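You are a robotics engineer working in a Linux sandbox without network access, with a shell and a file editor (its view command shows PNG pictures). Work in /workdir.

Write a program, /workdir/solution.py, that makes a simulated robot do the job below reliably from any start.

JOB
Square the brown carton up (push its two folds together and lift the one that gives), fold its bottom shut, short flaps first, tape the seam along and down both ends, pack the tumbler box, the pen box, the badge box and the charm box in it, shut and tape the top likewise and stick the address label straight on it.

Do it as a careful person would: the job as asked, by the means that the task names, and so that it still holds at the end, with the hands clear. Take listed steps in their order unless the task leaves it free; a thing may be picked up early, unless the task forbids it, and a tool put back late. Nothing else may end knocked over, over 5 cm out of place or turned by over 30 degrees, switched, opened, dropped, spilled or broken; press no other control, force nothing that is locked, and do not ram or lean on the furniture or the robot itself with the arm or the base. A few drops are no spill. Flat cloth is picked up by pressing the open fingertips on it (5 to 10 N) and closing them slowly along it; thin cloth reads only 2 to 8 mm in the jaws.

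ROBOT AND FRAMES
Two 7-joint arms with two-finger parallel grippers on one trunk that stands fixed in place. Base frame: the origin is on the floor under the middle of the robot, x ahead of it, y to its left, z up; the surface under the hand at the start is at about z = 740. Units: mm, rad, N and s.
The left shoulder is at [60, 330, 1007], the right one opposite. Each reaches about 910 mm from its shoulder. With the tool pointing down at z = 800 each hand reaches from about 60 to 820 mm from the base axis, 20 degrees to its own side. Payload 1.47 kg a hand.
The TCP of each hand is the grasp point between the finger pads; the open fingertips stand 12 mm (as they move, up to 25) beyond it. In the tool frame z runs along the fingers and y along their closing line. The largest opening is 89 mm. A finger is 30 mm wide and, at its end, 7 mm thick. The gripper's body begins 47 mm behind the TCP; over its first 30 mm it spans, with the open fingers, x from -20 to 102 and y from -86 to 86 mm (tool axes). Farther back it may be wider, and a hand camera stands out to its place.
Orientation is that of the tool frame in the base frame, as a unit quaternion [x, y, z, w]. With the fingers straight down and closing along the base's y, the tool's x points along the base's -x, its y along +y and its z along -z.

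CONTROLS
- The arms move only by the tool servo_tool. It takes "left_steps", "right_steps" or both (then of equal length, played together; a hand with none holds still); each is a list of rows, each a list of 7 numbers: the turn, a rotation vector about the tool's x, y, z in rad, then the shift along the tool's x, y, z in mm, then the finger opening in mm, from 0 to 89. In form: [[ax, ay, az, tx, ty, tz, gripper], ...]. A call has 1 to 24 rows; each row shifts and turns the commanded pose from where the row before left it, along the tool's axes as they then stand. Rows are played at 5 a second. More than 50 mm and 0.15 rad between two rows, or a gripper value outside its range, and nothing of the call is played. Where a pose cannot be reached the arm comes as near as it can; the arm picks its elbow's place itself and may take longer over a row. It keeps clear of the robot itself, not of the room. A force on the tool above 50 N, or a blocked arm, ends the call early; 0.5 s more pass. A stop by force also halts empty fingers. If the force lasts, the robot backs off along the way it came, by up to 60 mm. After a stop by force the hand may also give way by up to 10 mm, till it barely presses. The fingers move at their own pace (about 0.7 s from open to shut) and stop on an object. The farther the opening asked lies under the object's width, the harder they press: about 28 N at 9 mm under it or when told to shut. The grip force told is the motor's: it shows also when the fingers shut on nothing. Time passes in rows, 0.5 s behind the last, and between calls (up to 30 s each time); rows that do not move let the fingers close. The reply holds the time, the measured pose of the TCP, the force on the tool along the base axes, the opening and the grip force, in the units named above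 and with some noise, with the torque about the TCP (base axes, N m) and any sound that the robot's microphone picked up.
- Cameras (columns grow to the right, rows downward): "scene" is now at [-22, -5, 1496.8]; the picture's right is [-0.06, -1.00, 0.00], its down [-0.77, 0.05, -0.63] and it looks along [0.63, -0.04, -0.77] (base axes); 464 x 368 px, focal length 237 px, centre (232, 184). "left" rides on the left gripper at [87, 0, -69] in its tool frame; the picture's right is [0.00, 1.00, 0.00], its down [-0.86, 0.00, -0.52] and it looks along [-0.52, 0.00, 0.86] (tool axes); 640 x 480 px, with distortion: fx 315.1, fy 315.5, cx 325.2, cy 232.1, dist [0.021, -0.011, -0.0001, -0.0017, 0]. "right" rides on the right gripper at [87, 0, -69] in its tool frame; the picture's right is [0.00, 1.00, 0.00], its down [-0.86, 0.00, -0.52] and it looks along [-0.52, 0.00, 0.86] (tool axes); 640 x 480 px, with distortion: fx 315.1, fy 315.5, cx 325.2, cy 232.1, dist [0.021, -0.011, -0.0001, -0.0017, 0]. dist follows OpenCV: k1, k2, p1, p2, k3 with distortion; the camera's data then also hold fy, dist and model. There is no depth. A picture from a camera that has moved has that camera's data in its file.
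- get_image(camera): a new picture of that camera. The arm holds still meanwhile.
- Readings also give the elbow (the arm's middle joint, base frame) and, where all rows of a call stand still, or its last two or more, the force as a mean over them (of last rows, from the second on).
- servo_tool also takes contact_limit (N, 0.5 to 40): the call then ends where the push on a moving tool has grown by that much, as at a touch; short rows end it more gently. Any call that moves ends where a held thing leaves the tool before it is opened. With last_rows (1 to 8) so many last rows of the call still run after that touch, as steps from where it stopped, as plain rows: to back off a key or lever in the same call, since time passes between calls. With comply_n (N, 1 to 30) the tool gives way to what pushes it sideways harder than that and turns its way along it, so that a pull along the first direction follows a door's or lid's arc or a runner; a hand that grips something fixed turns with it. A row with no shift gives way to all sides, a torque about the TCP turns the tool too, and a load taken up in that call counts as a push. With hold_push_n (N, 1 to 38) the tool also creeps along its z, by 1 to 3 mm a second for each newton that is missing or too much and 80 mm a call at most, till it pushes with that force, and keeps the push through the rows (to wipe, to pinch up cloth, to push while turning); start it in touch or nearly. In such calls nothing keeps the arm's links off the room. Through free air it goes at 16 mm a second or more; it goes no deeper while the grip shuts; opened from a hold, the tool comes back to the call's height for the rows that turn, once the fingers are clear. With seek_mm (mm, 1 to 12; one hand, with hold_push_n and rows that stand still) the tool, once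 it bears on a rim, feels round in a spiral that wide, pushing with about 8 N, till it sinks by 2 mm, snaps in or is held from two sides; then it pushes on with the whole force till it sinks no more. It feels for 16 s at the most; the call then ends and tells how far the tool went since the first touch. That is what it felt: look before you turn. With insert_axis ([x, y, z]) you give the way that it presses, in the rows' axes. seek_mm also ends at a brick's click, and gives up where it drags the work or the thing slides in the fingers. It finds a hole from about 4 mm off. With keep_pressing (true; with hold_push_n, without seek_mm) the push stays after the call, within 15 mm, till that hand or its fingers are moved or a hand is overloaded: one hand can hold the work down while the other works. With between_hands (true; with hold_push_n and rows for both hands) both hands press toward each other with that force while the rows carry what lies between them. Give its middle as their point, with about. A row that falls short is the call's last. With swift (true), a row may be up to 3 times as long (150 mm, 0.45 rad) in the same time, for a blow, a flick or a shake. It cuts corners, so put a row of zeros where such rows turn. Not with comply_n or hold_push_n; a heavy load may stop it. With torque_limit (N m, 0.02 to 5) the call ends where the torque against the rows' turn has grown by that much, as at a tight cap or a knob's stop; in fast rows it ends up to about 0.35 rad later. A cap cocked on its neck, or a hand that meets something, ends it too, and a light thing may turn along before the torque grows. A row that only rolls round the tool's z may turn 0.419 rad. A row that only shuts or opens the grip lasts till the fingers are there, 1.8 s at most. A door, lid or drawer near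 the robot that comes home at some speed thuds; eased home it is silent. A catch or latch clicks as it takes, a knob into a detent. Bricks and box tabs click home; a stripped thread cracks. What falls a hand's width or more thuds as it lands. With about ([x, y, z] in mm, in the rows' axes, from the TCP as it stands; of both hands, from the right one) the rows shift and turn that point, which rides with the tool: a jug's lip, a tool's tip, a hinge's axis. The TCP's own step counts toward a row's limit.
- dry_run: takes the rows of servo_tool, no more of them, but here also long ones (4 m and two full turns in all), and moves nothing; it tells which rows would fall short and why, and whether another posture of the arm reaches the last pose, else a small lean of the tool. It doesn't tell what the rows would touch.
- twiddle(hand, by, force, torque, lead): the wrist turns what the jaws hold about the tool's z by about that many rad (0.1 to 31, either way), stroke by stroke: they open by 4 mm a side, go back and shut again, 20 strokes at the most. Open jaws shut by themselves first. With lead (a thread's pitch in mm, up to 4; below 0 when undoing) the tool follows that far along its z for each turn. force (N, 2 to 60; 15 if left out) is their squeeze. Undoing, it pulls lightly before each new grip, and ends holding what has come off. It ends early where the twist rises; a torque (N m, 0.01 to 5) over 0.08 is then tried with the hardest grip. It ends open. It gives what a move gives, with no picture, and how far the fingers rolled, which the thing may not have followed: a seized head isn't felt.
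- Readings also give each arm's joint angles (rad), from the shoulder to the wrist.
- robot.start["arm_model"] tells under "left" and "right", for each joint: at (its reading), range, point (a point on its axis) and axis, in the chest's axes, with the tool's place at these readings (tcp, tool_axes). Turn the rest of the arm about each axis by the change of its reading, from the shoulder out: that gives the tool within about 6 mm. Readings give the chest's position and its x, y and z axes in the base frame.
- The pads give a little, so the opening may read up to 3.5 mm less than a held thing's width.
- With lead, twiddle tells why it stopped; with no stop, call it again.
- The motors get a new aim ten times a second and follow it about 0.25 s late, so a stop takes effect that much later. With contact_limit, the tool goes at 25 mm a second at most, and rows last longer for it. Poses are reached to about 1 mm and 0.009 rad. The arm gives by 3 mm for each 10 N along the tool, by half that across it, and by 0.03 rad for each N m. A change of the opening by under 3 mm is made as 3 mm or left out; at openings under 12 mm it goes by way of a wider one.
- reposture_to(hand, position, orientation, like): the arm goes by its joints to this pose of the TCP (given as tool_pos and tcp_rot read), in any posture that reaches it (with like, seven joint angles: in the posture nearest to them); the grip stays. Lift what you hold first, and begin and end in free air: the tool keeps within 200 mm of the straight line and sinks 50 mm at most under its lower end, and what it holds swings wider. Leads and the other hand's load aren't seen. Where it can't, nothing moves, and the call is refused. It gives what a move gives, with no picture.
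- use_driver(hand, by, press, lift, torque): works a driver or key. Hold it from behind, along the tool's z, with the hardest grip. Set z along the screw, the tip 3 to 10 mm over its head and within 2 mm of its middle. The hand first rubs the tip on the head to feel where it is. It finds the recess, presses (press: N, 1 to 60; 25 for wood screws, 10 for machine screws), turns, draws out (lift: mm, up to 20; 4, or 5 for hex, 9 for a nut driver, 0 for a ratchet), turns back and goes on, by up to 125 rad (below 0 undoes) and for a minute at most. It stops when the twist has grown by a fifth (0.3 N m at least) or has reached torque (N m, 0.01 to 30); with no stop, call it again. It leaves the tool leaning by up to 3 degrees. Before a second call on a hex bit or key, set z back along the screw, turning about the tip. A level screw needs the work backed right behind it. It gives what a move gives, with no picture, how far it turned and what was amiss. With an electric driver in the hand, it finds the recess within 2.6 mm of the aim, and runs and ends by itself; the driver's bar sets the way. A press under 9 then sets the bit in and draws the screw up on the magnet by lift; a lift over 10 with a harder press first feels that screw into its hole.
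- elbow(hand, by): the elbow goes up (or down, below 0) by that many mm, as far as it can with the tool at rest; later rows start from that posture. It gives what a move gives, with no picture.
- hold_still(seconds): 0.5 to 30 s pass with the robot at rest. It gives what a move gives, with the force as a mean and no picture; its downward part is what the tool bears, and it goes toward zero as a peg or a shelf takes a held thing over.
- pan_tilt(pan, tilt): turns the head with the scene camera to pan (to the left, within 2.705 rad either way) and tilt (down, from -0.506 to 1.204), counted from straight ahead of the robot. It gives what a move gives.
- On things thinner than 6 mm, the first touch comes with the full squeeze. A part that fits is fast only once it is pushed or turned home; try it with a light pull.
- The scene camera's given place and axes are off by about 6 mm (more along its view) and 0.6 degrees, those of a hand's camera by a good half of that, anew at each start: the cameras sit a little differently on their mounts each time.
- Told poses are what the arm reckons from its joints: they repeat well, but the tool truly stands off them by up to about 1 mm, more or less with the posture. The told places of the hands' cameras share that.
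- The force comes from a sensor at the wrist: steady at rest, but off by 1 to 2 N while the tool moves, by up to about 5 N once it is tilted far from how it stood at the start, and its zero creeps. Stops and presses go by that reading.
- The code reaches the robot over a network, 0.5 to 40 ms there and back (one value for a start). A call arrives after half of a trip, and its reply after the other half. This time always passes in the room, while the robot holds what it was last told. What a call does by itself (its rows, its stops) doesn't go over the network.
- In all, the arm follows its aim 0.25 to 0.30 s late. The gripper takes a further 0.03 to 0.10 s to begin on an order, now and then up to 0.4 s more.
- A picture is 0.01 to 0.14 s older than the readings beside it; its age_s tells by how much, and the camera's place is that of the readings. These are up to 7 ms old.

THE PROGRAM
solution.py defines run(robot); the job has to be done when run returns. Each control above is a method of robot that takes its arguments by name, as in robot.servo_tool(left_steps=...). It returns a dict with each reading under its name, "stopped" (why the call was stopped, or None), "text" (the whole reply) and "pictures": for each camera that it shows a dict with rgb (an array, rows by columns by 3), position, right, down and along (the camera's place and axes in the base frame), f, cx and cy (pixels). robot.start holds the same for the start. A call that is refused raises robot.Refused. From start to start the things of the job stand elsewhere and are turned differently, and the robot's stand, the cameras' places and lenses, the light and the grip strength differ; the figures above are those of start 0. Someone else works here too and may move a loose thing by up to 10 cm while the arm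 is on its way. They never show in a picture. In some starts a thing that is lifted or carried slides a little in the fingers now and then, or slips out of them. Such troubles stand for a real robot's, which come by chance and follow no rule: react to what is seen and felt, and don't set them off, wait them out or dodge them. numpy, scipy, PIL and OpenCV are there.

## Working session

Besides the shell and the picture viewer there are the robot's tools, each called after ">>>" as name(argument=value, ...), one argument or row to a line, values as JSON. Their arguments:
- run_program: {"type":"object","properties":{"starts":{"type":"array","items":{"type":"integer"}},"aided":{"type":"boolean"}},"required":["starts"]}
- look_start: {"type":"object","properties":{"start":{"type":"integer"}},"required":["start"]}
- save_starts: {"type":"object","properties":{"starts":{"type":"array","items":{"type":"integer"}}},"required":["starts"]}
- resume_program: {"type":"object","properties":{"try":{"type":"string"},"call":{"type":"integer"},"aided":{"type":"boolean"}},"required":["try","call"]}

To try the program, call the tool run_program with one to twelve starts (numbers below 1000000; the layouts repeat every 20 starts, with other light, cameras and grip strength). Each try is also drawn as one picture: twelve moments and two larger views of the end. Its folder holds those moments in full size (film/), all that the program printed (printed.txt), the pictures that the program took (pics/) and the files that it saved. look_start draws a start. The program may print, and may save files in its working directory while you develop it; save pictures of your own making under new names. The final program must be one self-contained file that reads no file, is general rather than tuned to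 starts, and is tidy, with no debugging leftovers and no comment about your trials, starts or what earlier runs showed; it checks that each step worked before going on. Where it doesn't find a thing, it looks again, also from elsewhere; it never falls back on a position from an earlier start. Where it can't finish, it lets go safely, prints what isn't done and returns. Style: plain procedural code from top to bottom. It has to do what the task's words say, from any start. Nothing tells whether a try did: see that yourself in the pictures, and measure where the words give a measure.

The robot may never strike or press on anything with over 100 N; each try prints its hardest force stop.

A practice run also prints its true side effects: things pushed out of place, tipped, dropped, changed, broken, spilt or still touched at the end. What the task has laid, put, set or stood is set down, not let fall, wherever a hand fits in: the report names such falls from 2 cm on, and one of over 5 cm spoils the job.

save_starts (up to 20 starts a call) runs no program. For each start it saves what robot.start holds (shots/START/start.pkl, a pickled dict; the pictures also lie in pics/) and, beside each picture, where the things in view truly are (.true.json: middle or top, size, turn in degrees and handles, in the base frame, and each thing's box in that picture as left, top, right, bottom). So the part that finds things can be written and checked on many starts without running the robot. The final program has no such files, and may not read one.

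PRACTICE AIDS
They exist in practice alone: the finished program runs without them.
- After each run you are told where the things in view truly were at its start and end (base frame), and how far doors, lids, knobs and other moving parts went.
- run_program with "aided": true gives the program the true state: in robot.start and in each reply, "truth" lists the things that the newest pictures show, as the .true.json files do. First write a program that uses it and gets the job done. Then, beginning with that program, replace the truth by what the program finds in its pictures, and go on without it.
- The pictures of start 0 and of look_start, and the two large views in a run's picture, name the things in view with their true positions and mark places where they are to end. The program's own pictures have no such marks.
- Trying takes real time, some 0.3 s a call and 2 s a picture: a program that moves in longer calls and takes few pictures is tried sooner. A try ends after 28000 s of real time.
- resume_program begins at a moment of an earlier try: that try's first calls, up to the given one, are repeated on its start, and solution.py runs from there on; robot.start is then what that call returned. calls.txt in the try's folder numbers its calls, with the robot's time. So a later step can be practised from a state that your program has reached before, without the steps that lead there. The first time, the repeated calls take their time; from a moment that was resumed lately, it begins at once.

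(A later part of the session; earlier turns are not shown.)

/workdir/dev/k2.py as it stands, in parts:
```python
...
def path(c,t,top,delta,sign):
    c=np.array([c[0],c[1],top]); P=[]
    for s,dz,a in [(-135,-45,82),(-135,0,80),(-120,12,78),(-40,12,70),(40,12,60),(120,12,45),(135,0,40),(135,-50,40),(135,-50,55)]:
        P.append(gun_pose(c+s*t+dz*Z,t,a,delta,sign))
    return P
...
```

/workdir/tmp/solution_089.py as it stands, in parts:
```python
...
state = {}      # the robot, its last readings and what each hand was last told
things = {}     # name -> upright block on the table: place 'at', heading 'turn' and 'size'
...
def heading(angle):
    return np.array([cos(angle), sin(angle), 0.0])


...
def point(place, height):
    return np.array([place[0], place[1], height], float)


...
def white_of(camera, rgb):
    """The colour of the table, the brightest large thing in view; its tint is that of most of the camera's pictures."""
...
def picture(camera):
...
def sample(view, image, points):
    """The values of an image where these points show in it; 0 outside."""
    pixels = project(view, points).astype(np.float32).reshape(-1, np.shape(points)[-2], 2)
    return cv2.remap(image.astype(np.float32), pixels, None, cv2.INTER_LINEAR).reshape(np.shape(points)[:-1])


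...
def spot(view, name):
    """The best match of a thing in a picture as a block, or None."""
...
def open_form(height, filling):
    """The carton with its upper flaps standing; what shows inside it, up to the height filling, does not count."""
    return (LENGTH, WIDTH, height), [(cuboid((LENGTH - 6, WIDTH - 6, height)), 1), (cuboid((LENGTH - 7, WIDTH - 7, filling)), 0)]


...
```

```bash
cd /workdir; P=runs/090_start1054/pics; ls $P | grep png; python3 dev/mont.py tmp/m.png 3 0.8 0 $(ls $P/*.png | tail -3); cat src/p1_motion.py
```

```text
277_scene.png
278_left.png
279_right.png
"""Makes up the order carton, packs it, tapes it and labels it.

Units are mm, N, s and degrees (joints in rad). A pose is (place of the TCP, tool axes, finger opening).
A step that cannot be finished raises RuntimeError with the reason.
"""
import itertools
import re

import cv2
import numpy as np
from scipy.spatial.transform import Rotation

X, Y, Z = np.eye(3)
HANDS = ('left', 'right')
SIDE = {'left': 1, 'right': -1}
TABLE = 740
EASY_POSTURE = np.array([0.6, -0.3, -0.4, 2.0, -0.2, 1.3, 0.0])
PARTS = {'gun': [((-88, -16), (135, 24, 48)), ((35, 10), (100, 100, 60)), ((110, -35), (100, 50, 60))],
         'label block': [((0, 0), (58, 96, 90)), ((0, 0), (117, 78, 92)), ((0, 0), (76, 116, 12))]}

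state = {}      # the robot, its last readings and what each hand was last told
things = {}     # name -> upright block on the table: place 'at', heading 'turn' and 'size'


# ---------------------------------------------------------------- geometry

def sin(angle):
    return np.sin(np.radians(angle))


def cos(angle):
    return np.cos(np.radians(angle))


def unit(vector):
    return np.asarray(vector, float) / np.linalg.norm(vector)


def heading(angle):
    return np.array([cos(angle), sin(angle), 0.0])


def bearing(vector):
    return np.degrees(np.arctan2(vector[1], vector[0]))


def wrap(angle, period=360):
    return (angle + period / 2) % period - period / 2


def spin(axis, angle):
    return Rotation.from_rotvec(unit(axis) * np.radians(angle)).as_matrix()


def frame(along, camera_side):
    """Tool axes with the fingers along one direction and the camera toward another."""
    z = unit(along)
    x = unit(camera_side - z * (camera_side @ z))
    return np.column_stack([x, np.cross(z, x), z])


def point(place, height):
    return np.array([place[0], place[1], height], float)


def block(place, turn, size):
    return {'at': point(place, TABLE), 'turn': turn, 'size': np.array(size, float)}


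def finger_length(opening):
    """How far the fingertips stand beyond the TCP."""
    return np.interp(opening, [0, 30, 45, 60, 75, 89], [25, 24.3, 23, 21, 17.5, 12])


def tips_at(place, axes, opening):
    return place - finger_length(opening) * axes[:, 2], axes, opening


def tips_on(place, normal, axes, opening):
    """The pose in which the fingertips, their middle over a place, just touch a face with that normal."""
    stand_off = 15 * abs(normal @ axes[:, 0]) + (7 + opening / 2) * abs(normal @ axes[:, 1])
    return tips_at(place + stand_off * normal, axes, opening)


def shifted(pose, by):
    return (pose[0] + by, *pose[1:])


def opened(pose, opening):
    return pose[0], pose[1], opening


def between(start, goal, count):
    turn = Rotation.from_matrix(start[1].T @ goal[1]).as_rotvec()
    return [(start[0] + (goal[0] - start[0]) * k / count,
             start[1] @ Rotation.from_rotvec(turn * k / count).as_matrix(), goal[2]) for k in range(1, count + 1)]


def apart(one, other):
    """Distance and angle between two poses."""
    return np.linalg.norm(one[0] - other[0]), np.degrees(Rotation.from_matrix(one[1].T @ other[1]).magnitude())


def rows_needed(start, goal, step, twist):
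    distance, angle = apart(start, goal)
    return int(max(distance / step, angle / twist)) + 1


def filled_in(path):
    poses = [path[0]]
    for start, goal in zip(path, path[1:]):
        poses += between(start, goal, rows_needed(start, goal, 40, 8))
    return poses


# ---------------------------------------------------------------- room to move

def hand_points(opening, load=()):
    """Points on the skin of the hand and of what it carries, in tool axes."""
    tip, half = finger_length(opening), opening / 2
    parts = [((-15, 15), (half, half + 8), (tip - 22, tip)), ((-15, 15), (half, half + 16), (tip - 42, tip - 22)),
             ((-15, 15), (0, half + 42), (-47, -33)), ((-30, 30), (0, 52), (-150, -47)),
             ((30, 105), (0, 16), (-95, -62)), ((-58, -30), (0, 25), (-115, -80)), ((-40, 40), (0, 40), (-285, -150))]
    points = []
    for part in parts:
        ticks = [np.linspace(low, high, int((high - low) / 28) + 2) for low, high in part]
        points.append(np.stack(np.meshgrid(*ticks), -1).reshape(-1, 3))
    points = np.vstack(points)
    return np.vstack([points, points * [1, -1, 1], np.reshape(load, (-1, 3))])


def gaps(points, blocks):
    """The distance of each point from the nearest block, below 0 inside."""
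    nearest = np.full(points.shape[:-1], 999.0)
    for thing in blocks:
        along, offset = heading(thing['turn']), points - thing['at']
        outside = np.stack([abs(offset @ along) - thing['size'][0] / 2,
                            abs(offset @ np.cross(Z, along)) - thing['size'][1] / 2, offset[..., 2] - thing['size'][2]])
        nearest = np.minimum(nearest, np.linalg.norm(np.maximum(outside, 0), axis=0) + np.minimum(outside.max(0), 0))
    return nearest


def parts_of(name, thing):
    return [block(thing['at'] + spin(Z, thing['turn']) @ point(middle, 0), thing['turn'], size)
            for middle, size in PARTS.get(name, [((0, 0), thing['size'])])]


def others(*names):
    return state['fixtures'] + [part for name, thing in things.items() if name not in names for part in parts_of(name, thing)]


def swept(poses, load=()):
    return np.vstack([place + hand_points(opening, load) @ axes.T for place, axes, opening in poses])


def points_of(thing):
    """Points all through a block."""
    ticks = [np.linspace(-side / 2, side / 2, int(side / 25) + 2) for side in thing['size']]
    local = np.stack(np.meshgrid(*ticks), -1).reshape(-1, 3) + thing['size'][2] / 2 * Z
    return thing['at'] + local @ spin(Z, thing['turn']).T


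def clearance(poses, blocks, load=()):
    return gaps(swept(poses, load), blocks).min()


# ---------------------------------------------------------------- the arms' joints

def arm_chain(hand, postures):
    """Tool place, tool axes, joint places and joint axes for each row of joint angles."""
    model = state['model'][hand]
    axes, origin = np.tile(np.eye(3), (len(postures), 1, 1)), np.tile(state['chest'], (len(postures), 1))
    places, directions = [], []
    for axis, place, angle in zip(model['axis'], model['point'], (postures - model['at']).T[:, :, None, None]):
        places.append(axes @ place + origin)
        directions.append(axes @ axis)
        skew = np.cross(np.eye(3), unit(axis))
        axes = axes @ (np.eye(3) + np.sin(angle) * skew + (1 - np.cos(angle)) * (skew @ skew))
        origin = places[-1] - axes @ place
    return axes @ model['tcp'] + origin, axes @ model['tool_axes'].T, np.stack(places, 1), np.stack(directions, 1)


def solve_arm(hand, pose, postures, rounds):
    """Draws each posture to the pose by the least change; gives the postures, their misses and joint places."""
    limits = state['model'][hand]['range']
    for _ in range(rounds):
        place, axes, joints, directions = arm_chain(hand, postures)
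        error = np.c_[(pose[0] - place) / 300, np.cross(axes, pose[1], axisa=1, axisb=0).sum(1) / 2]
        jacobian = np.concatenate([np.cross(directions, place[:, None] - joints) / 300, directions], 2)
        normal = jacobian.transpose(0, 2, 1) @ jacobian + 1e-3 * np.eye(6)
        change = (jacobian @ np.linalg.solve(normal, error[..., None]))[..., 0]
        change *= np.minimum(1, 0.4 / (1e-9 + abs(change).max(1)))[:, None]
        postures = np.clip(postures + change, *limits.T)
    place, axes, joints, _ = arm_chain(hand, postures)
    return postures, np.linalg.norm(pose[0] - place, axis=1) + 100 * np.linalg.norm(axes - pose[1], axis=(1, 2)), joints


def ease(hand, postures, path):
    """How well the arm follows a path from each posture: about its least margin to a joint limit, in rad."""
    low, high = state['model'][hand]['range'].T.copy()
    low[5] = -1.4       # a wrist bent back farther brings the hand close to the forearm
    score = np.full(len(postures), 0.5)
    for pose in filled_in(path):
        after, miss, joints = solve_arm(hand, pose, postures, 3)
        forearm = np.linspace(joints[:, 3], joints[:, 5], 5)
        score = np.min([score, np.minimum(after - low, high - after).min(1) - np.maximum(0, miss - 2) / 10,
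                        0.9 - abs(after - postures).max(1), (joints[:, 3, 2] - 880) / 300, (joints[:, 5, 2] - TABLE - 60) / 100,
                        (gaps(forearm, others()).min(0) - 50) / 100], axis=0)
        postures = after
    return score


def postures_for(hand, path, count=120):
    """Postures at the start of a path, each with its ease."""
    seeds = np.random.default_rng(0).uniform(-1, 1, (count, 7)) * [1.2, 0.8, 1.2, 0.6, 2.8, 1.5, 2.8]
    postures, miss, _ = solve_arm(hand, path[0], EASY_POSTURE + seeds, 30)
    postures = postures[miss < 2]
    return postures, ease(hand, postures, path) if len(postures) else np.zeros(0)


def reachable(hand, path, margin=0.15):
    if any(stretch(hand, pose) > 730 for pose in path):
        return False
    return max(postures_for(hand, path, 60)[1], default=0) > margin


def shoulder(hand):
    return state['chest'] + state['model'][hand]['point'][0]


def stretch(hand, pose):
    """The distance of the wrist from the shoulder."""
    return np.linalg.norm(pose[0] - 247 * pose[1][:, 2] - shoulder(hand))


# ---------------------------------------------------------------- readings and moves

def note(reply):
    state['readings'].update(reply)
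    state['sounds'] += re.findall(r'\b(rip|snap)\b', reply['text'])       # of tape coming off its roll, and parting
    return reply


def reading(hand, name):
    return np.array(state['readings'][hand + '_' + name], float)


def measured(hand):
    return reading(hand, 'tool_pos'), Rotation.from_quat(reading(hand, 'tcp_rot')).as_matrix(), state['aim'][hand][2]


def aim(hand):
    return state['aim'][hand]


def force(hand):
    return reading(hand, 'contact_force')


def wait(seconds):
    note(state['robot'].hold_still(seconds=seconds))


def begin(robot):
    state.update(robot=robot, readings=dict(robot.start), chest=np.array(robot.start['chest position'], float),
                 aim={hand: (None, None, 89) for hand in HANDS}, load={hand: () for hand in HANDS}, fixtures=[], touches=[],
                 sounds=[], slide=0, camera_error={hand: np.zeros(3) for hand in HANDS},
                 tints={camera: [] for camera in (*HANDS, 'scene')})
    things.clear()
    state['model'] = {hand: {key: np.array(value, float) for key, value in robot.start['arm_model'][hand].items()}
                      for hand in HANDS}
    state['aim'] = {hand: measured(hand) for hand in HANDS}


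def rows_of(poses):
    return [np.r_[Rotation.from_matrix(a[1].T @ b[1]).as_rotvec(), a[1].T @ (b[0] - a[0]), b[2]].tolist()
            for a, b in zip(poses, poses[1:])]


def press_again(moved, resumes=4):
    """Any stop eases both hands, so one that was holding the work down is made to press again."""
    pressing = {hand: [aim(hand)] for hand in HANDS if hand not in moved and apart(aim(hand), measured(hand))[0] > 3}
    state['aim'] = {hand: measured(hand) for hand in HANDS}
    if pressing and resumes:
        move(pressing, 5, 7.5, resumes - 1)


def move(paths, step=40, twist=7.5, resumes=4, **limits):
    """Takes one hand or both through their lists of poses. Gives why it was stopped, or None.

    The robot also stops where open fingertips lose touch with a thing; then the move goes on.
    """
    poses = {hand: [aim(hand)] for hand in paths}
    for goals in zip(*paths.values()):
        count = max(rows_needed(poses[hand][-1], goal, step, twist) for hand, goal in zip(paths, goals))
        for hand, goal in zip(paths, goals):
            poses[hand] += between(poses[hand][-1], goal, count)
    for first in range(0, min(map(len, poses.values())) - 1, 24):
        rows = {}
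        for hand in paths:
            part = poses[hand][first:first + 25]
            rows[hand + '_steps'] = rows_of(part)
            state['aim'][hand] = part[-1]
        reply = note(state['robot'].servo_tool(**rows, **limits))
        if reply['stopped']:
            press_again(paths, resumes)
            lost = re.search(r'row (\d+) \((\w+) hand\): the held thing left', reply['stopped'])
            if lost and resumes and not len(state['load'][lost[2]]):
                return move({hand: poses[hand][first + int(lost[1]):] for hand in paths}, step, twist, resumes - 1, **limits)
            return reply['stopped']
        for hand in paths:
            distance, angle = apart(aim(hand), measured(hand))
            if max(distance, 2 * angle) > 10 + 3 * np.linalg.norm(force(hand)):
                state['aim'][hand] = measured(hand)
                if 'the other arm' in reply['text']:
                    part_elbows()
                return 'the %s arm fell short' % hand
    return None


def go(hand, *path, **options):
    return move({hand: path}, **options)


def insist(stopped):
    if stopped:
        raise RuntimeError('a move was stopped: ' + stopped)


def both(pose_of, *stages, **options):
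    """Moves both hands through the same stages; pose_of(hand, *stage) is a hand's pose at a stage."""
    return move({hand: [pose_of(hand, *stage) for stage in stages] for hand in HANDS}, **options)


def bear_down(hand, pose, newtons):
    """Presses down at a pose with that force; gives how far above the pose the hand stays."""
    depth = 0
    for _ in range(7):
        go(hand, shifted(pose, -depth * Z), step=8)
        missing = newtons - force(hand)[2]
        if abs(missing) < 2:
            break
        depth += np.clip(0.6 * missing, -7, 7)
    return measured(hand)[0][2] - pose[0][2]


def back_off(hand, *path):
    """A move away from a touch, slow at first."""
    stopped = go(hand, path[0], step=15)
    return go(hand, *path) if stopped or path[1:] else None


def set_jaws(hand, opening):
    if go(hand, opened(aim(hand), opening)):
        go(hand, opened(aim(hand), opening))


def raised(hand, pose, height):
    """The pose lifted to a height, and drawn toward the shoulder as far as the arm's length demands."""
    pose = shifted(pose, max(0, height - pose[0][2]) * Z)
    for _ in range(40):
        if stretch(hand, pose) > 670:
            pose = shifted(pose, 10 * unit(point(shoulder(hand) - pose[0] + 247 * pose[1][:, 2], 0)))
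    return pose


def way_over(hand, start, goal):
    """The lowest way from one pose to another that keeps the hand and its load off everything."""
    load = state['load'][hand]
    room = min(25, clearance([start, goal], others(), load) - 2)
    way = [start, goal]
    for height in range(880, 1240, 50):
        if clearance(filled_in(way), others(), load) >= room:
            break
        way = [start, raised(hand, start, height), opened(raised(hand, goal, height), goal[2]), goal]
    return way


def swing_room(hand, *postures):
    """The hand's least clearance while the joints turn evenly from one posture to the next."""
    postures = [reading(hand, 'joint angles'), *postures]
    places, axes, _, _ = arm_chain(hand, np.vstack([np.linspace(a, b, 16) for a, b in zip(postures, postures[1:])]))
    return clearance([(place, axis, 89) for place, axis in zip(places, axes)], others(), state['load'][hand])


def swing(hand, posture, halvings=2):
    """Turns the joints evenly to a posture, in halves where the robot refuses the whole swing."""
    place, axes, _, _ = arm_chain(hand, posture[None])
    try:
        reply = note(state['robot'].reposture_to(hand=hand, position=place[0].tolist(), like=posture.tolist(),
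                                                 orientation=Rotation.from_matrix(axes[0]).as_quat().tolist()))
    except state['robot'].Refused:
        halfway = (reading(hand, 'joint angles') + posture) / 2
        return halvings > 0 and swing(hand, halfway, halvings - 1) and swing(hand, posture, halvings - 1)
    if reply['stopped']:
        press_again([hand])
    state['aim'][hand] = measured(hand)
    return not reply['stopped']


def posture_like(hand, pose, posture):
    return solve_arm(hand, pose, posture[None], 30)[0][0]


def swing_like(hand, pose, posture):
    """Turns the arm by its joints to a pose or above it, in about the given posture, if there is room for that."""
    goals = [posture_like(hand, shifted(pose, height * Z), posture) for height in (0, 100, 200)]
    upright = (reading(hand, 'joint angles') + goals[0]) / 2
    upright[[1, 3]] = 0, 2.4        # the upper arm straight up and the forearm level
    ways = [[goal] for goal in goals] + [[upright, goal] for goal in goals]
    return any(swing_room(hand, *way) > 25 and all(swing(hand, stage) for stage in way) for way in ways)


def swing_to(hand, path, tried):
    """Turns the arm by its joints to the start of a path, into a posture not yet tried that can follow the rest."""
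    room = min(35, swing_room(hand, reading(hand, 'joint angles')) - 3)
    postures, scores = postures_for(hand, path)
    costs = (0.03 * abs(postures - reading(hand, 'joint angles')).sum(1) + 0.05 * abs(postures - EASY_POSTURE)[:, :4].sum(1)
             - scores)
    refused = []
    for posture in [postures[index] for index in np.argsort(costs) if scores[index] > 0.05]:
        if any(abs(posture - other).max() < 0.5 for other in tried + refused) or swing_room(hand, posture) < room:
            continue
        if swing(hand, posture):
            tried.append(posture)
            return True
        refused.append(posture)
        if len(refused) > 3:
            break
    return False


def change_posture(hand, path, tried):
    """High above the table, swings the arm into a posture from which it can follow the path, and goes to its start."""
    reach_of_load = np.linalg.norm(np.reshape(state['load'][hand], (-1, 3)), axis=1).max(initial=0)
    height = TABLE + 100 + max(170, things['carton']['size'][2] if 'carton' in things else 0, reach_of_load)
    if aim(hand)[0][2] < height - 30:
        go(hand, raised(hand, aim(hand), height))
    home = (np.array([380, 400 * SIDE[hand], height]), *path[0][1:])
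    places = [home, path[0]] if reach_of_load else [path[0], home]
    for toward in (0, 90, -90):
        for entry in [raised(hand, pose, height + more) for more in (0, 150) for pose in places]:
            way = way_over(hand, entry, path[0])
            if swing_to(hand, way + path[1:], tried):
                return go(hand, *way)
        swing_to(hand, [(home[0] + 130 * Z, frame(X - Z, heading(toward)), 89)], [])
    return go(hand, *way_over(hand, aim(hand), path[0]))


def can_follow(hand, path):
    """Whether the arm as it stands gets along a path, both by its model and by the robot's dry run."""
    poses = [aim(hand), *path]
    return (ease(hand, reading(hand, 'joint angles')[None], poses)[0] > 0.03
            and 'fall short' not in state['robot'].dry_run(**{hand + '_steps': rows_of(poses)[:24]})['text'])


def travel(hand, *path):
    """Brings the hand through free air to the first pose of a path, in a posture that can follow the rest.

    Gives why it was stopped, or None.
    """
    path, stopped, tried = list(path), 'short', []
    way = way_over(hand, aim(hand), path[0])
    if ease(hand, reading(hand, 'joint angles')[None], way + path[1:])[0] > 0.12:
        stopped = go(hand, *way[1:])
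    for _ in range(4):
        arrived = not stopped and (len(path) == 1 or can_follow(hand, path[1:]))
        blocked = stopped and 'short' not in stopped
        if arrived or blocked:
            break
        stopped = change_posture(hand, path, tried)
    return stopped


def set_elbow(hand, height):
    note(state['robot'].elbow(hand=hand, by=float(np.clip(height - reading(hand, 'elbow')[2], -300, 300))))


def part_elbows():
    """Raises an elbow that has swung in toward the other arm."""
    for hand in HANDS:
        if SIDE[hand] * reading(hand, 'elbow')[1] < 230:
            set_elbow(hand, 1320)


def park(hand):
    """Takes the hand to its own side, out of the other's way and out of the head camera's view."""
    place = np.array([330, 520 * SIDE[hand] - 60, 1020.0])
    travel(hand, (place, frame(-Z + 0.4 * X, heading(-60 * SIDE[hand])), aim(hand)[2]))


def take_posture(hand, pose, posture):
    """Brings the hand high above a pose, with the arm in about the given posture."""
    go(hand, raised(hand, aim(hand), 1020))
    if not swing_like(hand, raised(hand, pose, 1020), posture):
        park(hand)
        swing_like(hand, raised(hand, pose, 1020), posture)
```

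View /workdir/tmp/m.png

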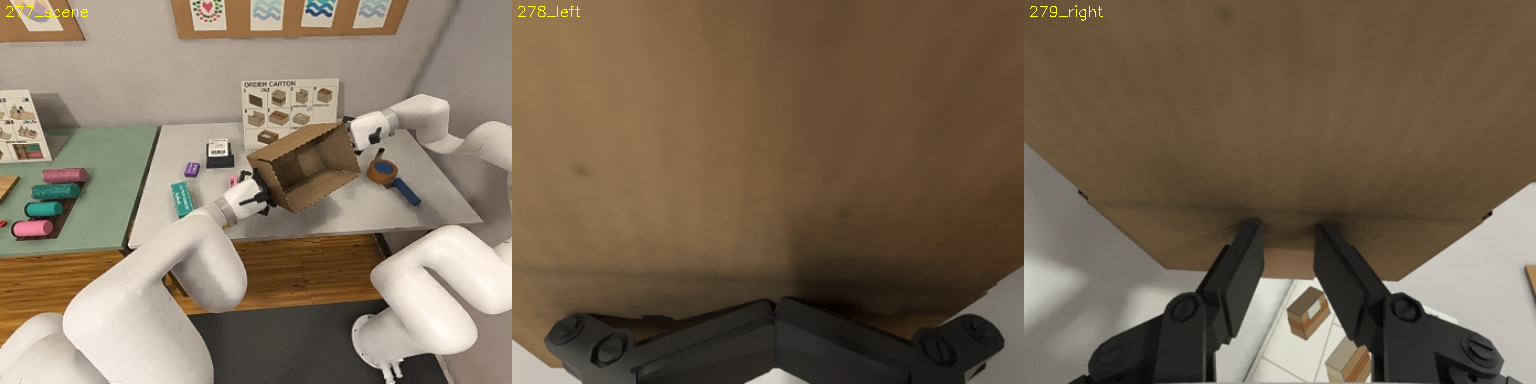

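```bash
cd /workdir; sed -n '1,8p;192,221p;340,380p' src/p5_carton.py; grep -n "^def " src/p6_tape.py src/p2_vision.py | cut -d: -f3- | tr '\n' ' '; echo; sed -n '/^def tape_shows/,/^def /p;/^def tape_on/,/^def /p;/^def seam_is_taped/,/^def /p' src/p6_tape.py; tail -75 src/p6_tape.py; cat src/rs.sh; cat src/d0_debug.py | head -60; ls runs/*/*.pkl | tail -5
```

```text
# ---------------------------------------------------------------- squaring the carton up

STAND_TURN, WORK_TURN = 92, 120
INVERTED, UPRIGHT = TABLE + 188.5, TABLE + 105.5       # the shut upper face, standing on the top flaps and on the bottom




def square_up():
    for _ in range(4):
        line_up_carton()
        carton = things['carton']
        find_flat_carton()
        if np.linalg.norm(things['carton']['at'] - carton['at']) < 15:
            carton = things['carton']
            if raise_fold(carton):
                break
            review_boxes()
            find_flat_carton()
    else:
        raise RuntimeError('the carton did not open')
    along = heading(carton['turn'])
    things['carton'] = block(tube_of(carton), carton['turn'], (LENGTH, 272, WIDTH))
    go('right', erecting_pose(carton, 'right', 90, 3, 3))
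    back_off('left', shifted(aim('left'), 10 * along + 25 * Z), shifted(aim('left'), 110 * along + 200 * Z))
    go('right', *[erecting_pose(carton, 'right', angle, 1, 3) for angle in (100, 110, 120, 129)], step=10)
    wait(15)       # the creases take a set while they are bent past square
    go('right', *[erecting_pose(carton, 'right', angle, -2, -2) for angle in range(120, 69, -10)], step=12)
    back_off('right', shifted(aim('right'), 60 * Z - 50 * along))
    state['carton forms'] = [lying_form(angle) for angle in (85, 50, 10)]
    view, (sizes, shapes) = find('carton'), zip(*state['carton forms'])
    found = match(view, 'carton', shapes, things['carton']['at'], [carton['turn']])
    if found['shape']:
        raise RuntimeError('the carton did not stay square')
    things['carton'] = block(found['at'], found['turn'], sizes[0])

        back_off(hand, *[edge_pose(hand, top, angle, 6) for angle in (80, 65, 50, 40)], edge_pose(hand, top, 40, 70))


def folded_form(top, angle=52):
    """The carton with its short flaps in, and its long ones at that angle; folded ones spring half open again."""
    height = top - TABLE
    flaps = [np.vstack([cuboid((240, 0, 0), (0, (87 - reach * sin(angle)) * side), height + reach * cos(angle)) for reach in (0, 85)])
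             for side in (-1, 1)]
    return (LENGTH, WIDTH, height + 8 + 85 * cos(angle)), [(part, 1) for part in [cuboid((LENGTH, WIDTH, height - 2))] + flaps]


def fold_flaps(top):
    state['carton forms'].append(folded_form(top, 0))
    persist(fold_short_flaps, top)
    state['carton forms'] = [folded_form(top, 0), folded_form(top)]
    persist(fold_long_flaps, top)
    state['carton forms'] = [folded_form(top)]
    find_carton()


def centre_carton(top):
    """Brings the folded carton back to the work place if it has been pushed off it."""
    carton = things['carton']
    if np.linalg.norm(carton['at'] - state['work place']) > 20 or abs(carton['turn'] - WORK_TURN) > 5:
        persist(turn_carton, lambda *placing: swivelling_stages(*placing, 136 if top == INVERTED else 73), state['carton forms'][0])
        find_carton()
def gun_pose(roller, ahead, up, tilt=GUN_TILT): def resting_gun_pose(gun): def carrying_pose(): def taping_pose(along, height, angle): def hovering_pose(top, angle): def taping_stages(top): def approach_path(top): def leaving_path(top, along, height, angle): def stroke_path(top): def has_gun(): def gun_is_seated(): def butt_pose(gun, camera_side, lean, rise=0): def gun_lane(): def is_handy(path): def hanging_gun(side): def lay_hanging_gun(side): def flip_gun(side): def turn_gun_round(): def tip_gun_over(view): def take_gun(): def lay_gun_down(): def is_home(gun): def keep_gun_at_home(): def holding_pose(top): def bridge_flaps(top): def hold_beside_seam(top): def push_on(normal): def roll(stages, extra): def allow_for_slide(extra): def check_tape_runs(): def round_corner(along, height, angle): def poise_gun(top): def touch_right_end(top): def run_tape(top): def lift_gun(top): def tape_share(view, places): def is_taped(top): def tape_seam(top): def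 white_of(camera, rgb): def picture(camera): def project(view, points): def back_project(view, columns, rows, height): def sample(view, image, points): def coloured(view, name): def plain(view): def evidence_of(view, name): def cuboid(size, middle=(0, 0), foot=0): def silhouette(view, shape, at, turn): def fit(view, evidence, shape, at, turn, first=16, last=0.5): def match(view, name, shapes, at, turns): def blobs(view, name, height): def on_table(place, margin=0): def find_table(view): 
    hold_beside_seam(top)
    allow_for_slide(roll(stages[10:-4], extra))
    check_tape_runs()
    round_corner(LENGTH / 2 + 6, top + ROLLER, 32)
    along, height, angle, _ = stages[-4]
    insist(go('right', taping_pose(along + 8, top + 3, 22), taping_pose(along + 8, height, angle), step=4, twist=3))
    roll(stages[-4:], -2)
    if 'snap' in state['sounds']:
        raise RuntimeError('the tape parted on the way')


def lift_gun(top):
    """Draws the gun off the carton, which cuts the tape, and takes it back above it, under the left arm."""
    if has_gun() and not gun_is_seated():
        state['slide'] = SLID_TO_BUTT
    if 'roller at' in state:
        along, height, angle = state.pop('roller at')
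        offset = measured('right')[0] - taping_pose(along, height, angle)[0]
        path = [shifted(pose, point(offset, max(0, offset[2]))) for pose in leaving_path(top, along, height, angle)]
        if back_off('right', *path):
            go('right', taping_pose(along + 6 * np.sign(along), top + 60, max(angle, 50)), step=10, twist=4)
        go('right', raised('right', taping_pose(min(along, -60), top + 90, max(angle, 35)), top), hovering_pose(top, 60))


def tape_share(view, places):
    """The share of these places in line with the seam at which the tape stands out from the card beside it."""
    across = heading(things['carton']['turn'] - 90)
    points = np.array([[place + offset * across for offset in (-12, -6, 6, 12, -56, -46, 46, 56)] for place in places])
    saturation, value = (np.median(sample(view, view[key], points).reshape(-1, 2, 4), axis=2) for key in ('saturation', 'value'))
    return np.mean((saturation[:, 0] > saturation[:, 1] + 0.08) | (value[:, 0] > 1.12 * value[:, 1]))


def is_taped(top):
    """Looks at the seam and at both ends."""
    size = (LENGTH, WIDTH, top - TABLE)
    state['carton forms'] = [(size, [(cuboid(size), 1), (cuboid((LENGTH - 20, 56, 0), foot=size[2]), 0)])]
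    if tape_share(find_carton(), [in_carton(along, 0, top) for along in range(-110, 111, 10)]) < 0.85:
        state['carton forms'] = [folded_form(top)]
        things['carton']['size'][2] += 60
        return False
    for hand, aside in (('right', 85), ('left', -40)):
        tail = [in_carton(SIDE[hand] * LENGTH / 2, 0, top - depth) for depth in range(12, 41, 4)]
        if tape_share(look(hand, tail[-1], 260, 45, aside), tail) < 0.85:
            return False
    return True


def tape_seam(top):
    """A stroke that was broken off is made again; from the third on, how the tape looks decides alone."""
    for stroke in range(7):
        persist(bridge_flaps, top)
        things['carton']['size'][2] = top - TABLE
        take_gun()
        try:
            poise_gun(top)
            run_tape(top)
            finished = True
        except RuntimeError as trouble:
            print('A stroke of tape was broken off: %s.' % trouble)
            finished = stroke >= 2
        lift_gun(top)
        lay_gun_down()
        back_off('left', shifted(aim('left'), 100 * Z))
        things['carton']['size'][2] += 60       # flaps that the tape does not hold spring up
        try:
            keep_gun_at_home()
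        except RuntimeError as trouble:
            if has_gun():
                raise
            print('The tape gun is not back in its place: %s.' % trouble)
        taped = is_taped(top)
        centre_carton(top)
        if taped and finished:
            return
    raise RuntimeError('the tape does not run along the seam and down both ends')
#!/bin/bash
# usage: rs.sh try pklprefix body.py   -> builds a solution.py that goes on from that dump; prints the call number
cd /workdir/src; pk=$(ls ../runs/$1/at$2_*.pkl | head -1)
echo "DUMP = '$(base64 -w0 $pk)'" > ../tmp/dump.py
./mk.sh p[1-8]_*.py d0_debug.py ../tmp/dump.py $3
t=$((10#$2)); grep hold_still ../runs/$1/calls.txt | awk -v t=$t '($2-t)^2<0.6'


# ---------------------------------------------------------------- development only
import json, time, sys, traceback
np.set_printoptions(precision=1, suppress=True, linewidth=200)
LOG = open('log.txt', 'w')
TRUE = {}
def log(*a):
    print('%.0f' % state['readings'].get('clock', 0), *a, file=LOG, flush=True)
def save(camera, name):
    c = state['robot'].get_image(camera=camera)['pictures'][camera]
    cv2.imwrite(name + '.png', c['rgb'][..., ::-1])
    json.dump({k: (v.tolist() if hasattr(v, 'tolist') else v) for k, v in c.items() if k != 'rgb'}, open(name + '.json', 'w'))
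_move, _change_posture, _spot, _picture = move, change_posture, spot, picture
def caller():
    f = sys._getframe(2); names = []
    while f and len(names) < 2:
        if f.f_code.co_name not in ('go', 'move', '<lambda>', 'both', 'wrapped', '<listcomp>'): names.append(f.f_code.co_name)
        f = f.f_back
    return '<'.join(names)
def move(paths, *a, **k):
    if len(a) > 2: log('RESUMED', list(paths), str(state['readings']['stopped'])[:70], *[force(h) for h in paths])
    r = _move(paths, *a, **k)
    log(caller(), *['%s %s F%s w%.1f' % (h[0], measured(h)[0].round().astype(int), force(h), reading(h, 'width')) + (' g%.0f' % reading(h, 'finger_force') if 'gun' not in things and h == 'right' else '') for h in paths], *(['| l %s F%s T%s' % (measured('left')[0], force('left'), (reading('left', 'torque') * 10))] if 'roller at' in state and 'left' not in paths else []), state['readings'].get('text', '').partition('heard')[2].strip().split('\n')[0][:40], ('STOP ' + r[:110]) if r else '')
    if r and 'short' in r: log('   joints', [reading(h, 'joint angles').round(2).tolist() for h in paths], [p[-1][0] for p in paths.values()], state['readings']['text'].split('head pan')[-1][20:250].strip())
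    return r
def change_posture(hand, path, tried):
    q = reading(hand, 'joint angles'); r = _change_posture(hand, path, tried); log('POSTURE', hand, q, reading(hand, 'joint angles'), r or ''); return r
COUNT = [0]
def picture(camera):
    robot = state['robot']
    class Spy:
        def get_image(self, camera):
            r = robot.get_image(camera=camera); c = r['pictures'][camera]; COUNT[0] += 1; name = 'v%02d' % COUNT[0]
            cv2.imwrite(name + '.png', c['rgb'][..., ::-1])
            json.dump(dict({k: (v.tolist() if hasattr(v, 'tolist') else v) for k, v in c.items() if k != 'rgb'}, camera=camera), open(name + '.json', 'w'))
            TRUE.clear(); TRUE.update({t['name'].replace('brown carton ', ''): t for t in r.get('truth', [])})
            return r
    state['robot'] = Spy()
    try: return _picture(camera)
    finally: state['robot'] = robot
def spot(view, name):
    f = _spot(view, name); t = TRUE.get({'gun': 'blue tape gun'}.get(name, name)); s = ''
    if t and 'centre' in t: s = 'true %s %s' % (t['centre'], t['yaw'])
    if name == 'carton' and 'left wall' in TRUE and 'right wall' in TRUE and 'brown carton' in TRUE:
        s = 'true %s %s ' % ((np.array(TRUE['left wall']['centre']) + TRUE['right wall']['centre']) / 2, TRUE['brown carton']['yaw'] + 180) + ' '.join('%s=%.0f' % (''.join(w[0] if w != 'back' else 'k' for w in n.split()), t['now']) for n, t in sorted(TRUE.items()) if 'now' in t)
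    log('SPOT v%02d' % COUNT[0], name, f and '%s %.1f form %d %s' % (f['at'][:2], f['turn'], f['form'], 'clear' if f['clear'] else 'UNCLEAR'), s)
    return f
def traced(f):
    def wrapped(*a, **k):
        log('==', f.__name__, *[x for x in a if isinstance(x, (str, int, float, tuple)) and len(str(x)) < 40])
        try: r = f(*a, **k)
        except Exception as e: log('RAISED', f.__name__, repr(e)[:200], '' if isinstance(e, RuntimeError) else traceback.format_exc()); raise
        if isinstance(r, (bool, np.bool_, float)): log('   ->', f.__name__, r if isinstance(r, (bool, np.bool_)) else round(r, 1))
        if f.__name__ in KEEP: dump(f.__name__)
        return r
    return wrapped
KEEP = ('survey', 'choose_work_place', 'square_up', 'stand_carton', 'fold_flaps', 'tape_seam', 'flip_carton', 'pack_boxes', 'pack', 'stick_label')
def dump(name):
    wait(0.5)
runs/082_start312/at0038_choose_work_place.pkl
runs/082_start312/at0132_square_up.pkl
runs/082_start312/at0221_stand_carton.pkl
runs/082_start312/at0309_fold_flaps.pkl
runs/082_start312/at0482_tape_seam.pkl
```

```bash
cd /workdir; sed -n '1,75p' src/p2_vision.py; head -30 dev/tails.py; cat dev/all.sh
```

```text
# ---------------------------------------------------------------- pictures

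# Hue, hue tolerance and least and most saturation, after white balance.
COLOURS = {'carton': (32, 9, 0.27, 0.57), 'tape': (30, 9, 0.6, 0.9), 'gun': (217, 14, 0.3, 1),
           'tumbler box': (179, 14, 0.3, 1), 'pen box': (334, 20, 0.16, 0.7), 'badge box': (50, 8, 0.42, 1),
           'charm box': (267, 18, 0.2, 1)}
CAMERA_AT = np.array([87, 0, -69])


def white_of(camera, rgb):
    """The colour of the table, the brightest large thing in view; its tint is that of most of the camera's pictures."""
    pixels = rgb.reshape(-1, 3).astype(float)
    weakest = pixels.min(1)
    low, high = np.percentile(weakest, [75, 95])
    white = np.median(pixels[(weakest >= low) & (weakest <= high)], 0)
    state['tints'][camera].append(unit(white))
    return np.median(state['tints'][camera], 0) * np.linalg.norm(white)


def picture(camera):
    shot = state['robot'].get_image(camera=camera)['pictures'][camera]
    lens = np.array([[shot['f'], 0, shot['cx']], [0, shot.get('fy', shot['f']), shot['cy']], [0, 0, 1]])
    rgb = cv2.undistort(shot['rgb'], lens, np.array(shot.get('dist', np.zeros(5)), float))
    rgb = cv2.GaussianBlur((rgb / white_of(camera, shot['rgb'])).astype(np.float32), (0, 0), 0.7)
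    hue, saturation, value = cv2.split(cv2.cvtColor(rgb, cv2.COLOR_RGB2HSV))
    error = measured(camera)[1] @ state['camera_error'][camera] if camera in HANDS else 0
    return {'place': np.array(shot['position'], float) - error, 'hue': hue, 'saturation': saturation, 'value': value,
            'matrix': lens @ np.array([shot['right'], shot['down'], shot['along']], float)}


def project(view, points):
    image = (np.asarray(points, float) - view['place']) @ view['matrix'].T
    return image[..., :2] / np.maximum(image[..., 2:], 20)


def back_project(view, columns, rows, height):
    """The x and y at which these pixels show that height."""
    rays = np.linalg.solve(view['matrix'], [columns, rows, np.ones_like(rows)])
    return view['place'][:2, None] + rays[:2] * (height - view['place'][2]) / np.minimum(rays[2], -1e-6)


def sample(view, image, points):
    """The values of an image where these points show in it; 0 outside."""
    pixels = project(view, points).astype(np.float32).reshape(-1, np.shape(points)[-2], 2)
    return cv2.remap(image.astype(np.float32), pixels, None, cv2.INTER_LINEAR).reshape(np.shape(points)[:-1])


def coloured(view, name):
    hue, tolerance, least, most = COLOURS[name]
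    return ((abs(wrap(view['hue'] - hue)) < tolerance) & (view['saturation'] > least) & (view['saturation'] < most)
            & (view['value'] > 0.14))


def plain(view):
    return (view['saturation'] < 0.13) & (view['value'] > 0.42)


def evidence_of(view, name):
    """1 where a pixel has the thing's colour, -1 where it shows the background, 0 where it tells nothing."""
    lettering = np.ones((view['value'].shape[1] // 100 | 1,) * 2, np.uint8)
    if name == 'label block':
        dark = ((view['value'] < 0.48) & (view['saturation'] < 0.35)).astype(np.uint8)
        for hand in HANDS:
            skin = swept([measured(hand)])
            skin = skin[(skin - view['place']) @ view['matrix'][2] > 40]
            dark[silhouette(view, [(skin, 1)] if len(skin) else [], 0, 0) > 0] = 0
        return (dark + cv2.morphologyEx(dark, cv2.MORPH_OPEN, lettering)) / np.float32(2) - (view['value'] > 0.48)
    if name == 'label':
        member, background = plain(view), coloured(view, 'carton') | coloured(view, 'tape')
    else:
        member = cv2.morphologyEx(coloured(view, name).astype(np.uint8), cv2.MORPH_CLOSE, lettering) > 0
        background = plain(view) | coloured(view, 'carton')
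    return member.astype(np.float32) - (background & ~member)
import glob,cv2,numpy as np,os,json,sys
# tails.py run first last : the last tail pictures (right,left) of the bottom and of the top tape
run,a,b=sys.argv[1],int(sys.argv[2]),int(sys.argv[3])
rows=[]
for s in range(a,b+1):
    fs=sorted(glob.glob(f'runs/{run}_start{s}/pics/*.png'),key=lambda f:int(os.path.basename(f).split('_')[0]))
    sel={}
    for f,g in zip(fs,fs[1:]):
        if f.endswith('right.png') and g.endswith('left.png'):
            j,k=json.load(open(f[:-3]+'json')),json.load(open(g[:-3]+'json'))
            if abs(j['along'][2]+0.707)<0.12 and abs(k['along'][2]+0.707)<0.12 and j['along'][1]>0.3 and k['along'][1]<-0.2:
                sel['bottom' if j['position'][2]>1030 else 'top']=(f,g)
    ims=[]
    for key in ('bottom','top'):
        for f in sel.get(key,(None,None)):
            im=cv2.resize(cv2.imread(f)[40:400,80:560],(200,150),interpolation=cv2.INTER_AREA) if f else np.zeros((150,200,3),np.uint8)
            cv2.putText(im,f'{s} {key}',(4,14),0,0.45,(0,255,255),1); ims.append(im)
    rows.append(np.hstack(ims))
if len(rows)%2: rows.append(np.zeros_like(rows[0]))
cv2.imwrite('tmp/m.png',np.vstack([np.hstack(rows[i:i+2]) for i in range(0,len(rows),2)]))
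#!/bin/bash
cd /workdir/dev; export OMP_NUM_THREADS=1; (python3 fake.py 0 1 2 3 4 5 6 7 8 9 > ../tmp/f0.txt 2>&1 &  python3 fake.py 10 11 12 13 14 15 16 17 18 19 > ../tmp/f1.txt 2>&1; wait); cat ../tmp/f0.txt ../tmp/f1.txt | sed 's/The carton is packed, taped and labelled./OK/; s/Not done.*//; s/the \(left\|right\) arm/\1/g; s/change_posture/cp/g' | grep -v "^   sim" | cut -c1-400
```

```bash
cd /workdir; cat > dev/opencheck.py <<'E'
import glob,cv2,numpy as np,os,json,sys
from multiprocessing import Pool
sys.path.insert(0,'/workdir/tmp')
import solution_089 as S
def load(f):
    j=json.load(open(f[:-3]+'json')); j['rgb']=cv2.imread(f)[...,::-1].copy(); return j
def view_of(f):
    cam=os.path.basename(f).split('_')[1][:-4]
    class R:
        def get_image(self,camera): return {'pictures':{camera:load(f)}}
    S.state['robot']=R(); return S.picture(cam)
def one(d):
    S.state.update(tints={c:[] for c in ('left','right','scene')},camera_error={h:np.zeros(3) for h in S.HANDS},table=(300,400))
    S.measured=lambda h:(np.zeros(3),np.eye(3),89); S.on_table=lambda *a:True
    fs=sorted(glob.glob(d+'/pics/*.png'),key=lambda f:int(os.path.basename(f).split('_')[0]))
    js=[json.load(open(f[:-3]+'json')) for f in fs]
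    last=None
    for i in range(len(fs)-1):
        j,k=js[i],js[i+1]
        if fs[i].endswith('right.png') and fs[i+1].endswith('left.png') and abs(j['along'][2]+0.707)<0.12 and abs(k['along'][2]+0.707)<0.12 and j['along'][1]>0.3 and k['along'][1]<-0.2 and j['position'][2]>1030: last=i
    if last is None: return []
    for f in fs[:last]:
        if f.endswith('right.png'): S.white_of('right',cv2.imread(f)[...,::-1])
    out=[]
    after=[i for i in range(last+2,len(fs)) if fs[i].endswith('right.png') and js[i]['along'][2]<-0.95 and js[i]['position'][2]>1200]
    for kind,i in [('taped',last-1)]+[('after',i) for i in after[:2]]:
        if not fs[i].endswith('right.png'): continue
        v=view_of(fs[i]); S.things.clear(); S.state['carton forms']=[S.open_form(188,60)]
        c=S.spot(v,'carton')
        if not c: out.append((d,kind,os.path.basename(fs[i]),None)); continue
        P=np.array([[S.point(c['at']+a*S.heading(c['turn'])+b*S.heading(c['turn']+90),740+183) for a in range(-105,106,10)] for b in range(-70,71,10)])
        val=S.sample(v,v['value'],P); q=np.percentile(val,[10,25,50,75,90])
        # strongest long edges: brightness range over the row and column medians
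        out.append((d[5:],kind,os.path.basename(fs[i]),c['clear'],c['at'][:2].round(),q.round(2),round(q[0]/q[4],2)))
    return out
if __name__=='__main__':
    ds=sorted(glob.glob('runs/08[1-9]_start*'))
    with Pool(2) as p:
        for r in p.imap(one,ds):
            for x in r: print(*x)
E
OMP_NUM_THREADS=1 timeout 200 python3 dev/opencheck.py > tmp/oc.txt 2>&1; wc -l tmp/oc.txt; python3 - <<'E'
import re,numpy as np
R={'taped':[],'after':[]}
for l in open('/workdir/tmp/oc.txt'):
    w=l.replace('[',' ').replace(']',' ').split()
    if len(w)<12: print(l.strip()); continue
    R[w[1]].append((w[0],w[2],w[3],*map(float,w[4:])))
for k,r in R.items():
    a=np.array([x[5:] for x in r if not(k=='after' and '1054' in x[0])]); print(k,len(a)); print(np.percentile(a,[0,5,50,95,100],axis=0).round(2))
print([x for x in R['after'] if '1054' in x[0]])
print(sorted(R['after'],key=lambda x:-x[7])[:8])
E
```

```text
92 tmp/oc.txt
taped 33
[[0.62 0.65 0.76 0.82 0.85 0.68]
 [0.64 0.68 0.78 0.83 0.86 0.69]
 [0.69 0.72 0.82 0.86 0.9  0.76]
 [0.73 0.78 0.86 0.92 0.99 0.81]
 [0.77 0.8  0.87 0.93 1.03 0.82]]
after 57
[[0.15 0.23 0.31 0.41 0.5  0.26]
 [0.15 0.23 0.32 0.42 0.53 0.27]
 [0.21 0.27 0.35 0.47 0.58 0.36]
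 [0.33 0.38 0.46 0.6  0.7  0.47]
 [0.71 0.75 0.83 0.89 0.93 0.81]]
[('089_start1054', '287_right.png', 'False', 606.0, -174.0, 0.79, 0.84, 0.85, 0.86, 0.87, 0.9), ('089_start1054', '289_right.png', 'True', 630.0, -161.0, 0.66, 0.73, 0.81, 0.85, 0.86, 0.76)]
[('089_start1054', '287_right.png', 'False', 606.0, -174.0, 0.79, 0.84, 0.85, 0.86, 0.87, 0.9), ('086_start1041', '291_right.png', 'True', 504.0, -208.0, 0.68, 0.73, 0.83, 0.89, 0.93, 0.73), ('081_start1032', '429_right.png', 'True', 502.0, -233.0, 0.71, 0.75, 0.82, 0.85, 0.88, 0.81), ('089_start1054', '289_right.png', 'True', 630.0, -161.0, 0.66, 0.73, 0.81, 0.85, 0.86, 0.76), ('082_start1031', '262_right.png', 'True', 480.0, -255.0, 0.67, 0.7, 0.79, 0.83, 0.86, 0.78), ('089_start1047', '249_right.png', 'True', 502.0, -232.0, 0.23, 0.28, 0.38, 0.52, 0.62, 0.37), ('081_start1026', '287_right.png', 'True', 530.0, -184.0, 0.24, 0.28, 0.37, 0.5, 0.58, 0.41), ('081_start1027', '351_right.png', 'True', 451.0, -255.0, 0.2, 0.27, 0.37, 0.52, 0.64, 0.31)]
```

```bash
cd /workdir; cp -r src tmp/src_089; sed -n '60,200p' src/d0_debug.py; sed -n '/^def in_carton/,/^def /p;/^def keep_work_room/,/^def /p;/^def pack_boxes/,/^def /p' src/p4_boxes.py; grep -n "tape_share" src/*.py | cut -c1-60; python3 dev/mont.py tmp/m.png 3 0.5 0 runs/086_start1041/pics/291_right.png runs/081_start1032/pics/429_right.png runs/082_start1031/pics/262_right.png
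```

```text
    wait(0.5)
    d = {k: v for k, v in state.items() if k not in ('robot', 'readings', 'sounds', 'work room', 'fixtures')}
    import pickle; pickle.dump((d, things, state['fixtures']), open('at%04.0f_%s.pkl' % (state['readings']['clock'], name), 'wb'))
for n in KEEP + ('plan_drag', 'raise_fold', 'turn_carton', 'true_up_camera', 'fold_short_flaps', 'fold_long_flaps', 'bridge_flaps', 'take_gun', 'turn_gun_round', 'tip_gun_over', 'touch_right_end', 'allow_for_slide', 'centre_carton', 'run_tape', 'poise_gun', 'lay_gun_down', 'flip_gun', 'lay_hanging_gun', 'slide', 'keep_gun_at_home', 'hold_beside_seam', 'roll', 'lift_gun', 'move_aside', 'lay_flat', 'make_room_for', 'carry', 'seize', 'lower', 'bear_down', 'inside', 'tape_share', 'is_taped', 'lay_label', 'rub_label', 'push_to_near_wall', 'take_label', 'let_go'):
    globals()[n] = traced(globals()[n])

def restore(robot, data):
    import pickle, base64
    d, t, f = pickle.loads(base64.b64decode(data))
    state.update(d); state.update(robot=robot, readings=dict(robot.start), sounds=[], fixtures=f); things.update(t)
    state['work room'] = np.zeros((1, 3))
_match = match
def match(view, name, *a):
    f = _match(view, name, *a)
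    if name == 'label': log('LABEL v%02d' % COUNT[0], f, TRUE.get('address label'))
    return f
_set_elbow = set_elbow
def set_elbow(hand, height):
    e = reading(hand, 'elbow'); _set_elbow(hand, height); log('ELBOW', hand, e, reading(hand, 'elbow'), reading(hand, 'joint angles').round(2).tolist())
_swing_like = swing_like
def swing_like(hand, pose, posture):
    q = reading(hand, 'joint angles'); r = _swing_like(hand, pose, posture); log('SWING', hand, q, reading(hand, 'joint angles'), r); return r

def snap(tag, *cameras):
    for camera in cameras:
        r = state['robot'].get_image(camera=camera); cv2.imwrite('s%04.0f_%s_%s.png' % (state['readings']['clock'], tag, camera), r['pictures'][camera]['rgb'][..., ::-1])
        for t in r.get('truth', []):
            if 'label' in t['name']: log('TRUTH', tag, {k: v for k, v in t.items() if k not in ('box',)})
def snapped(f, *cameras):
    def wrapped(*a, **k):
        r = f(*a, **k); snap('label', *cameras); return r
    return wrapped
for n in ('take_label', 'lay_label'):
    globals()[n] = snapped(globals()[n], 'left', 'scene')
_can_follow = can_follow
def can_follow(hand, path):
    e = ease(hand, reading(hand, 'joint angles')[None], [aim(hand), *path])[0]
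    t = state['robot'].dry_run(**{hand + '_steps': rows_of([aim(hand), *path])[:24]})['text']; ok = e > 0.03 and 'fall short' not in t
    if not ok: log('CANNOT', hand, 'ease %.2f' % e, reading(hand, 'joint angles').round(2).tolist(), len(path), t[:220].replace('\n', ' | '))
    return ok

def gun_is_seated():
    view = picture('right'); share = np.mean((abs(wrap(view['hue'] - COLOURS['gun'][0])) < 25) & (view['saturation'] > 0.3))
    log('SEAT v%02d %.3f' % (COUNT[0], share)); return share > 0.075
def keep_work_room():
    """Someone may have put a box into that room meanwhile."""
    if review_boxes():
        clear_work_room(state['work room'])


# ---------------------------------------------------------------- packing

def in_carton(along, across, height):
def in_carton(along, across, height):
    """A point from the carton's middle: along its seam, across it away from the robot, and at a height."""
    carton = things['carton']
    return point(carton['at'] + along * heading(carton['turn']) + across * heading(carton['turn'] - 90), height)


def push_to_near_wall():
def pack_boxes():
    floor = TABLE + 7
    state['work room'] = points_of(dict(things['carton'], size=things['carton']['size'] + 20))
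    review_boxes()
    pack('tumbler box', -33, floor)
    push_to_near_wall()
    pack('pen box', -33, floor)
    badge = pack('badge box', 82, floor)
    pack('charm box', 74, floor + badge['size'][2])
    find_carton()
src/d0_debug.py:63:for n in KEEP + ('plan_drag', 'raise_fold
src/p6_tape.py:374:def tape_share(view, places):
src/p6_tape.py:386:    if tape_share(find_carton(), [in_cart
src/p6_tape.py:392:        if tape_share(look(hand, tail[-1]
```

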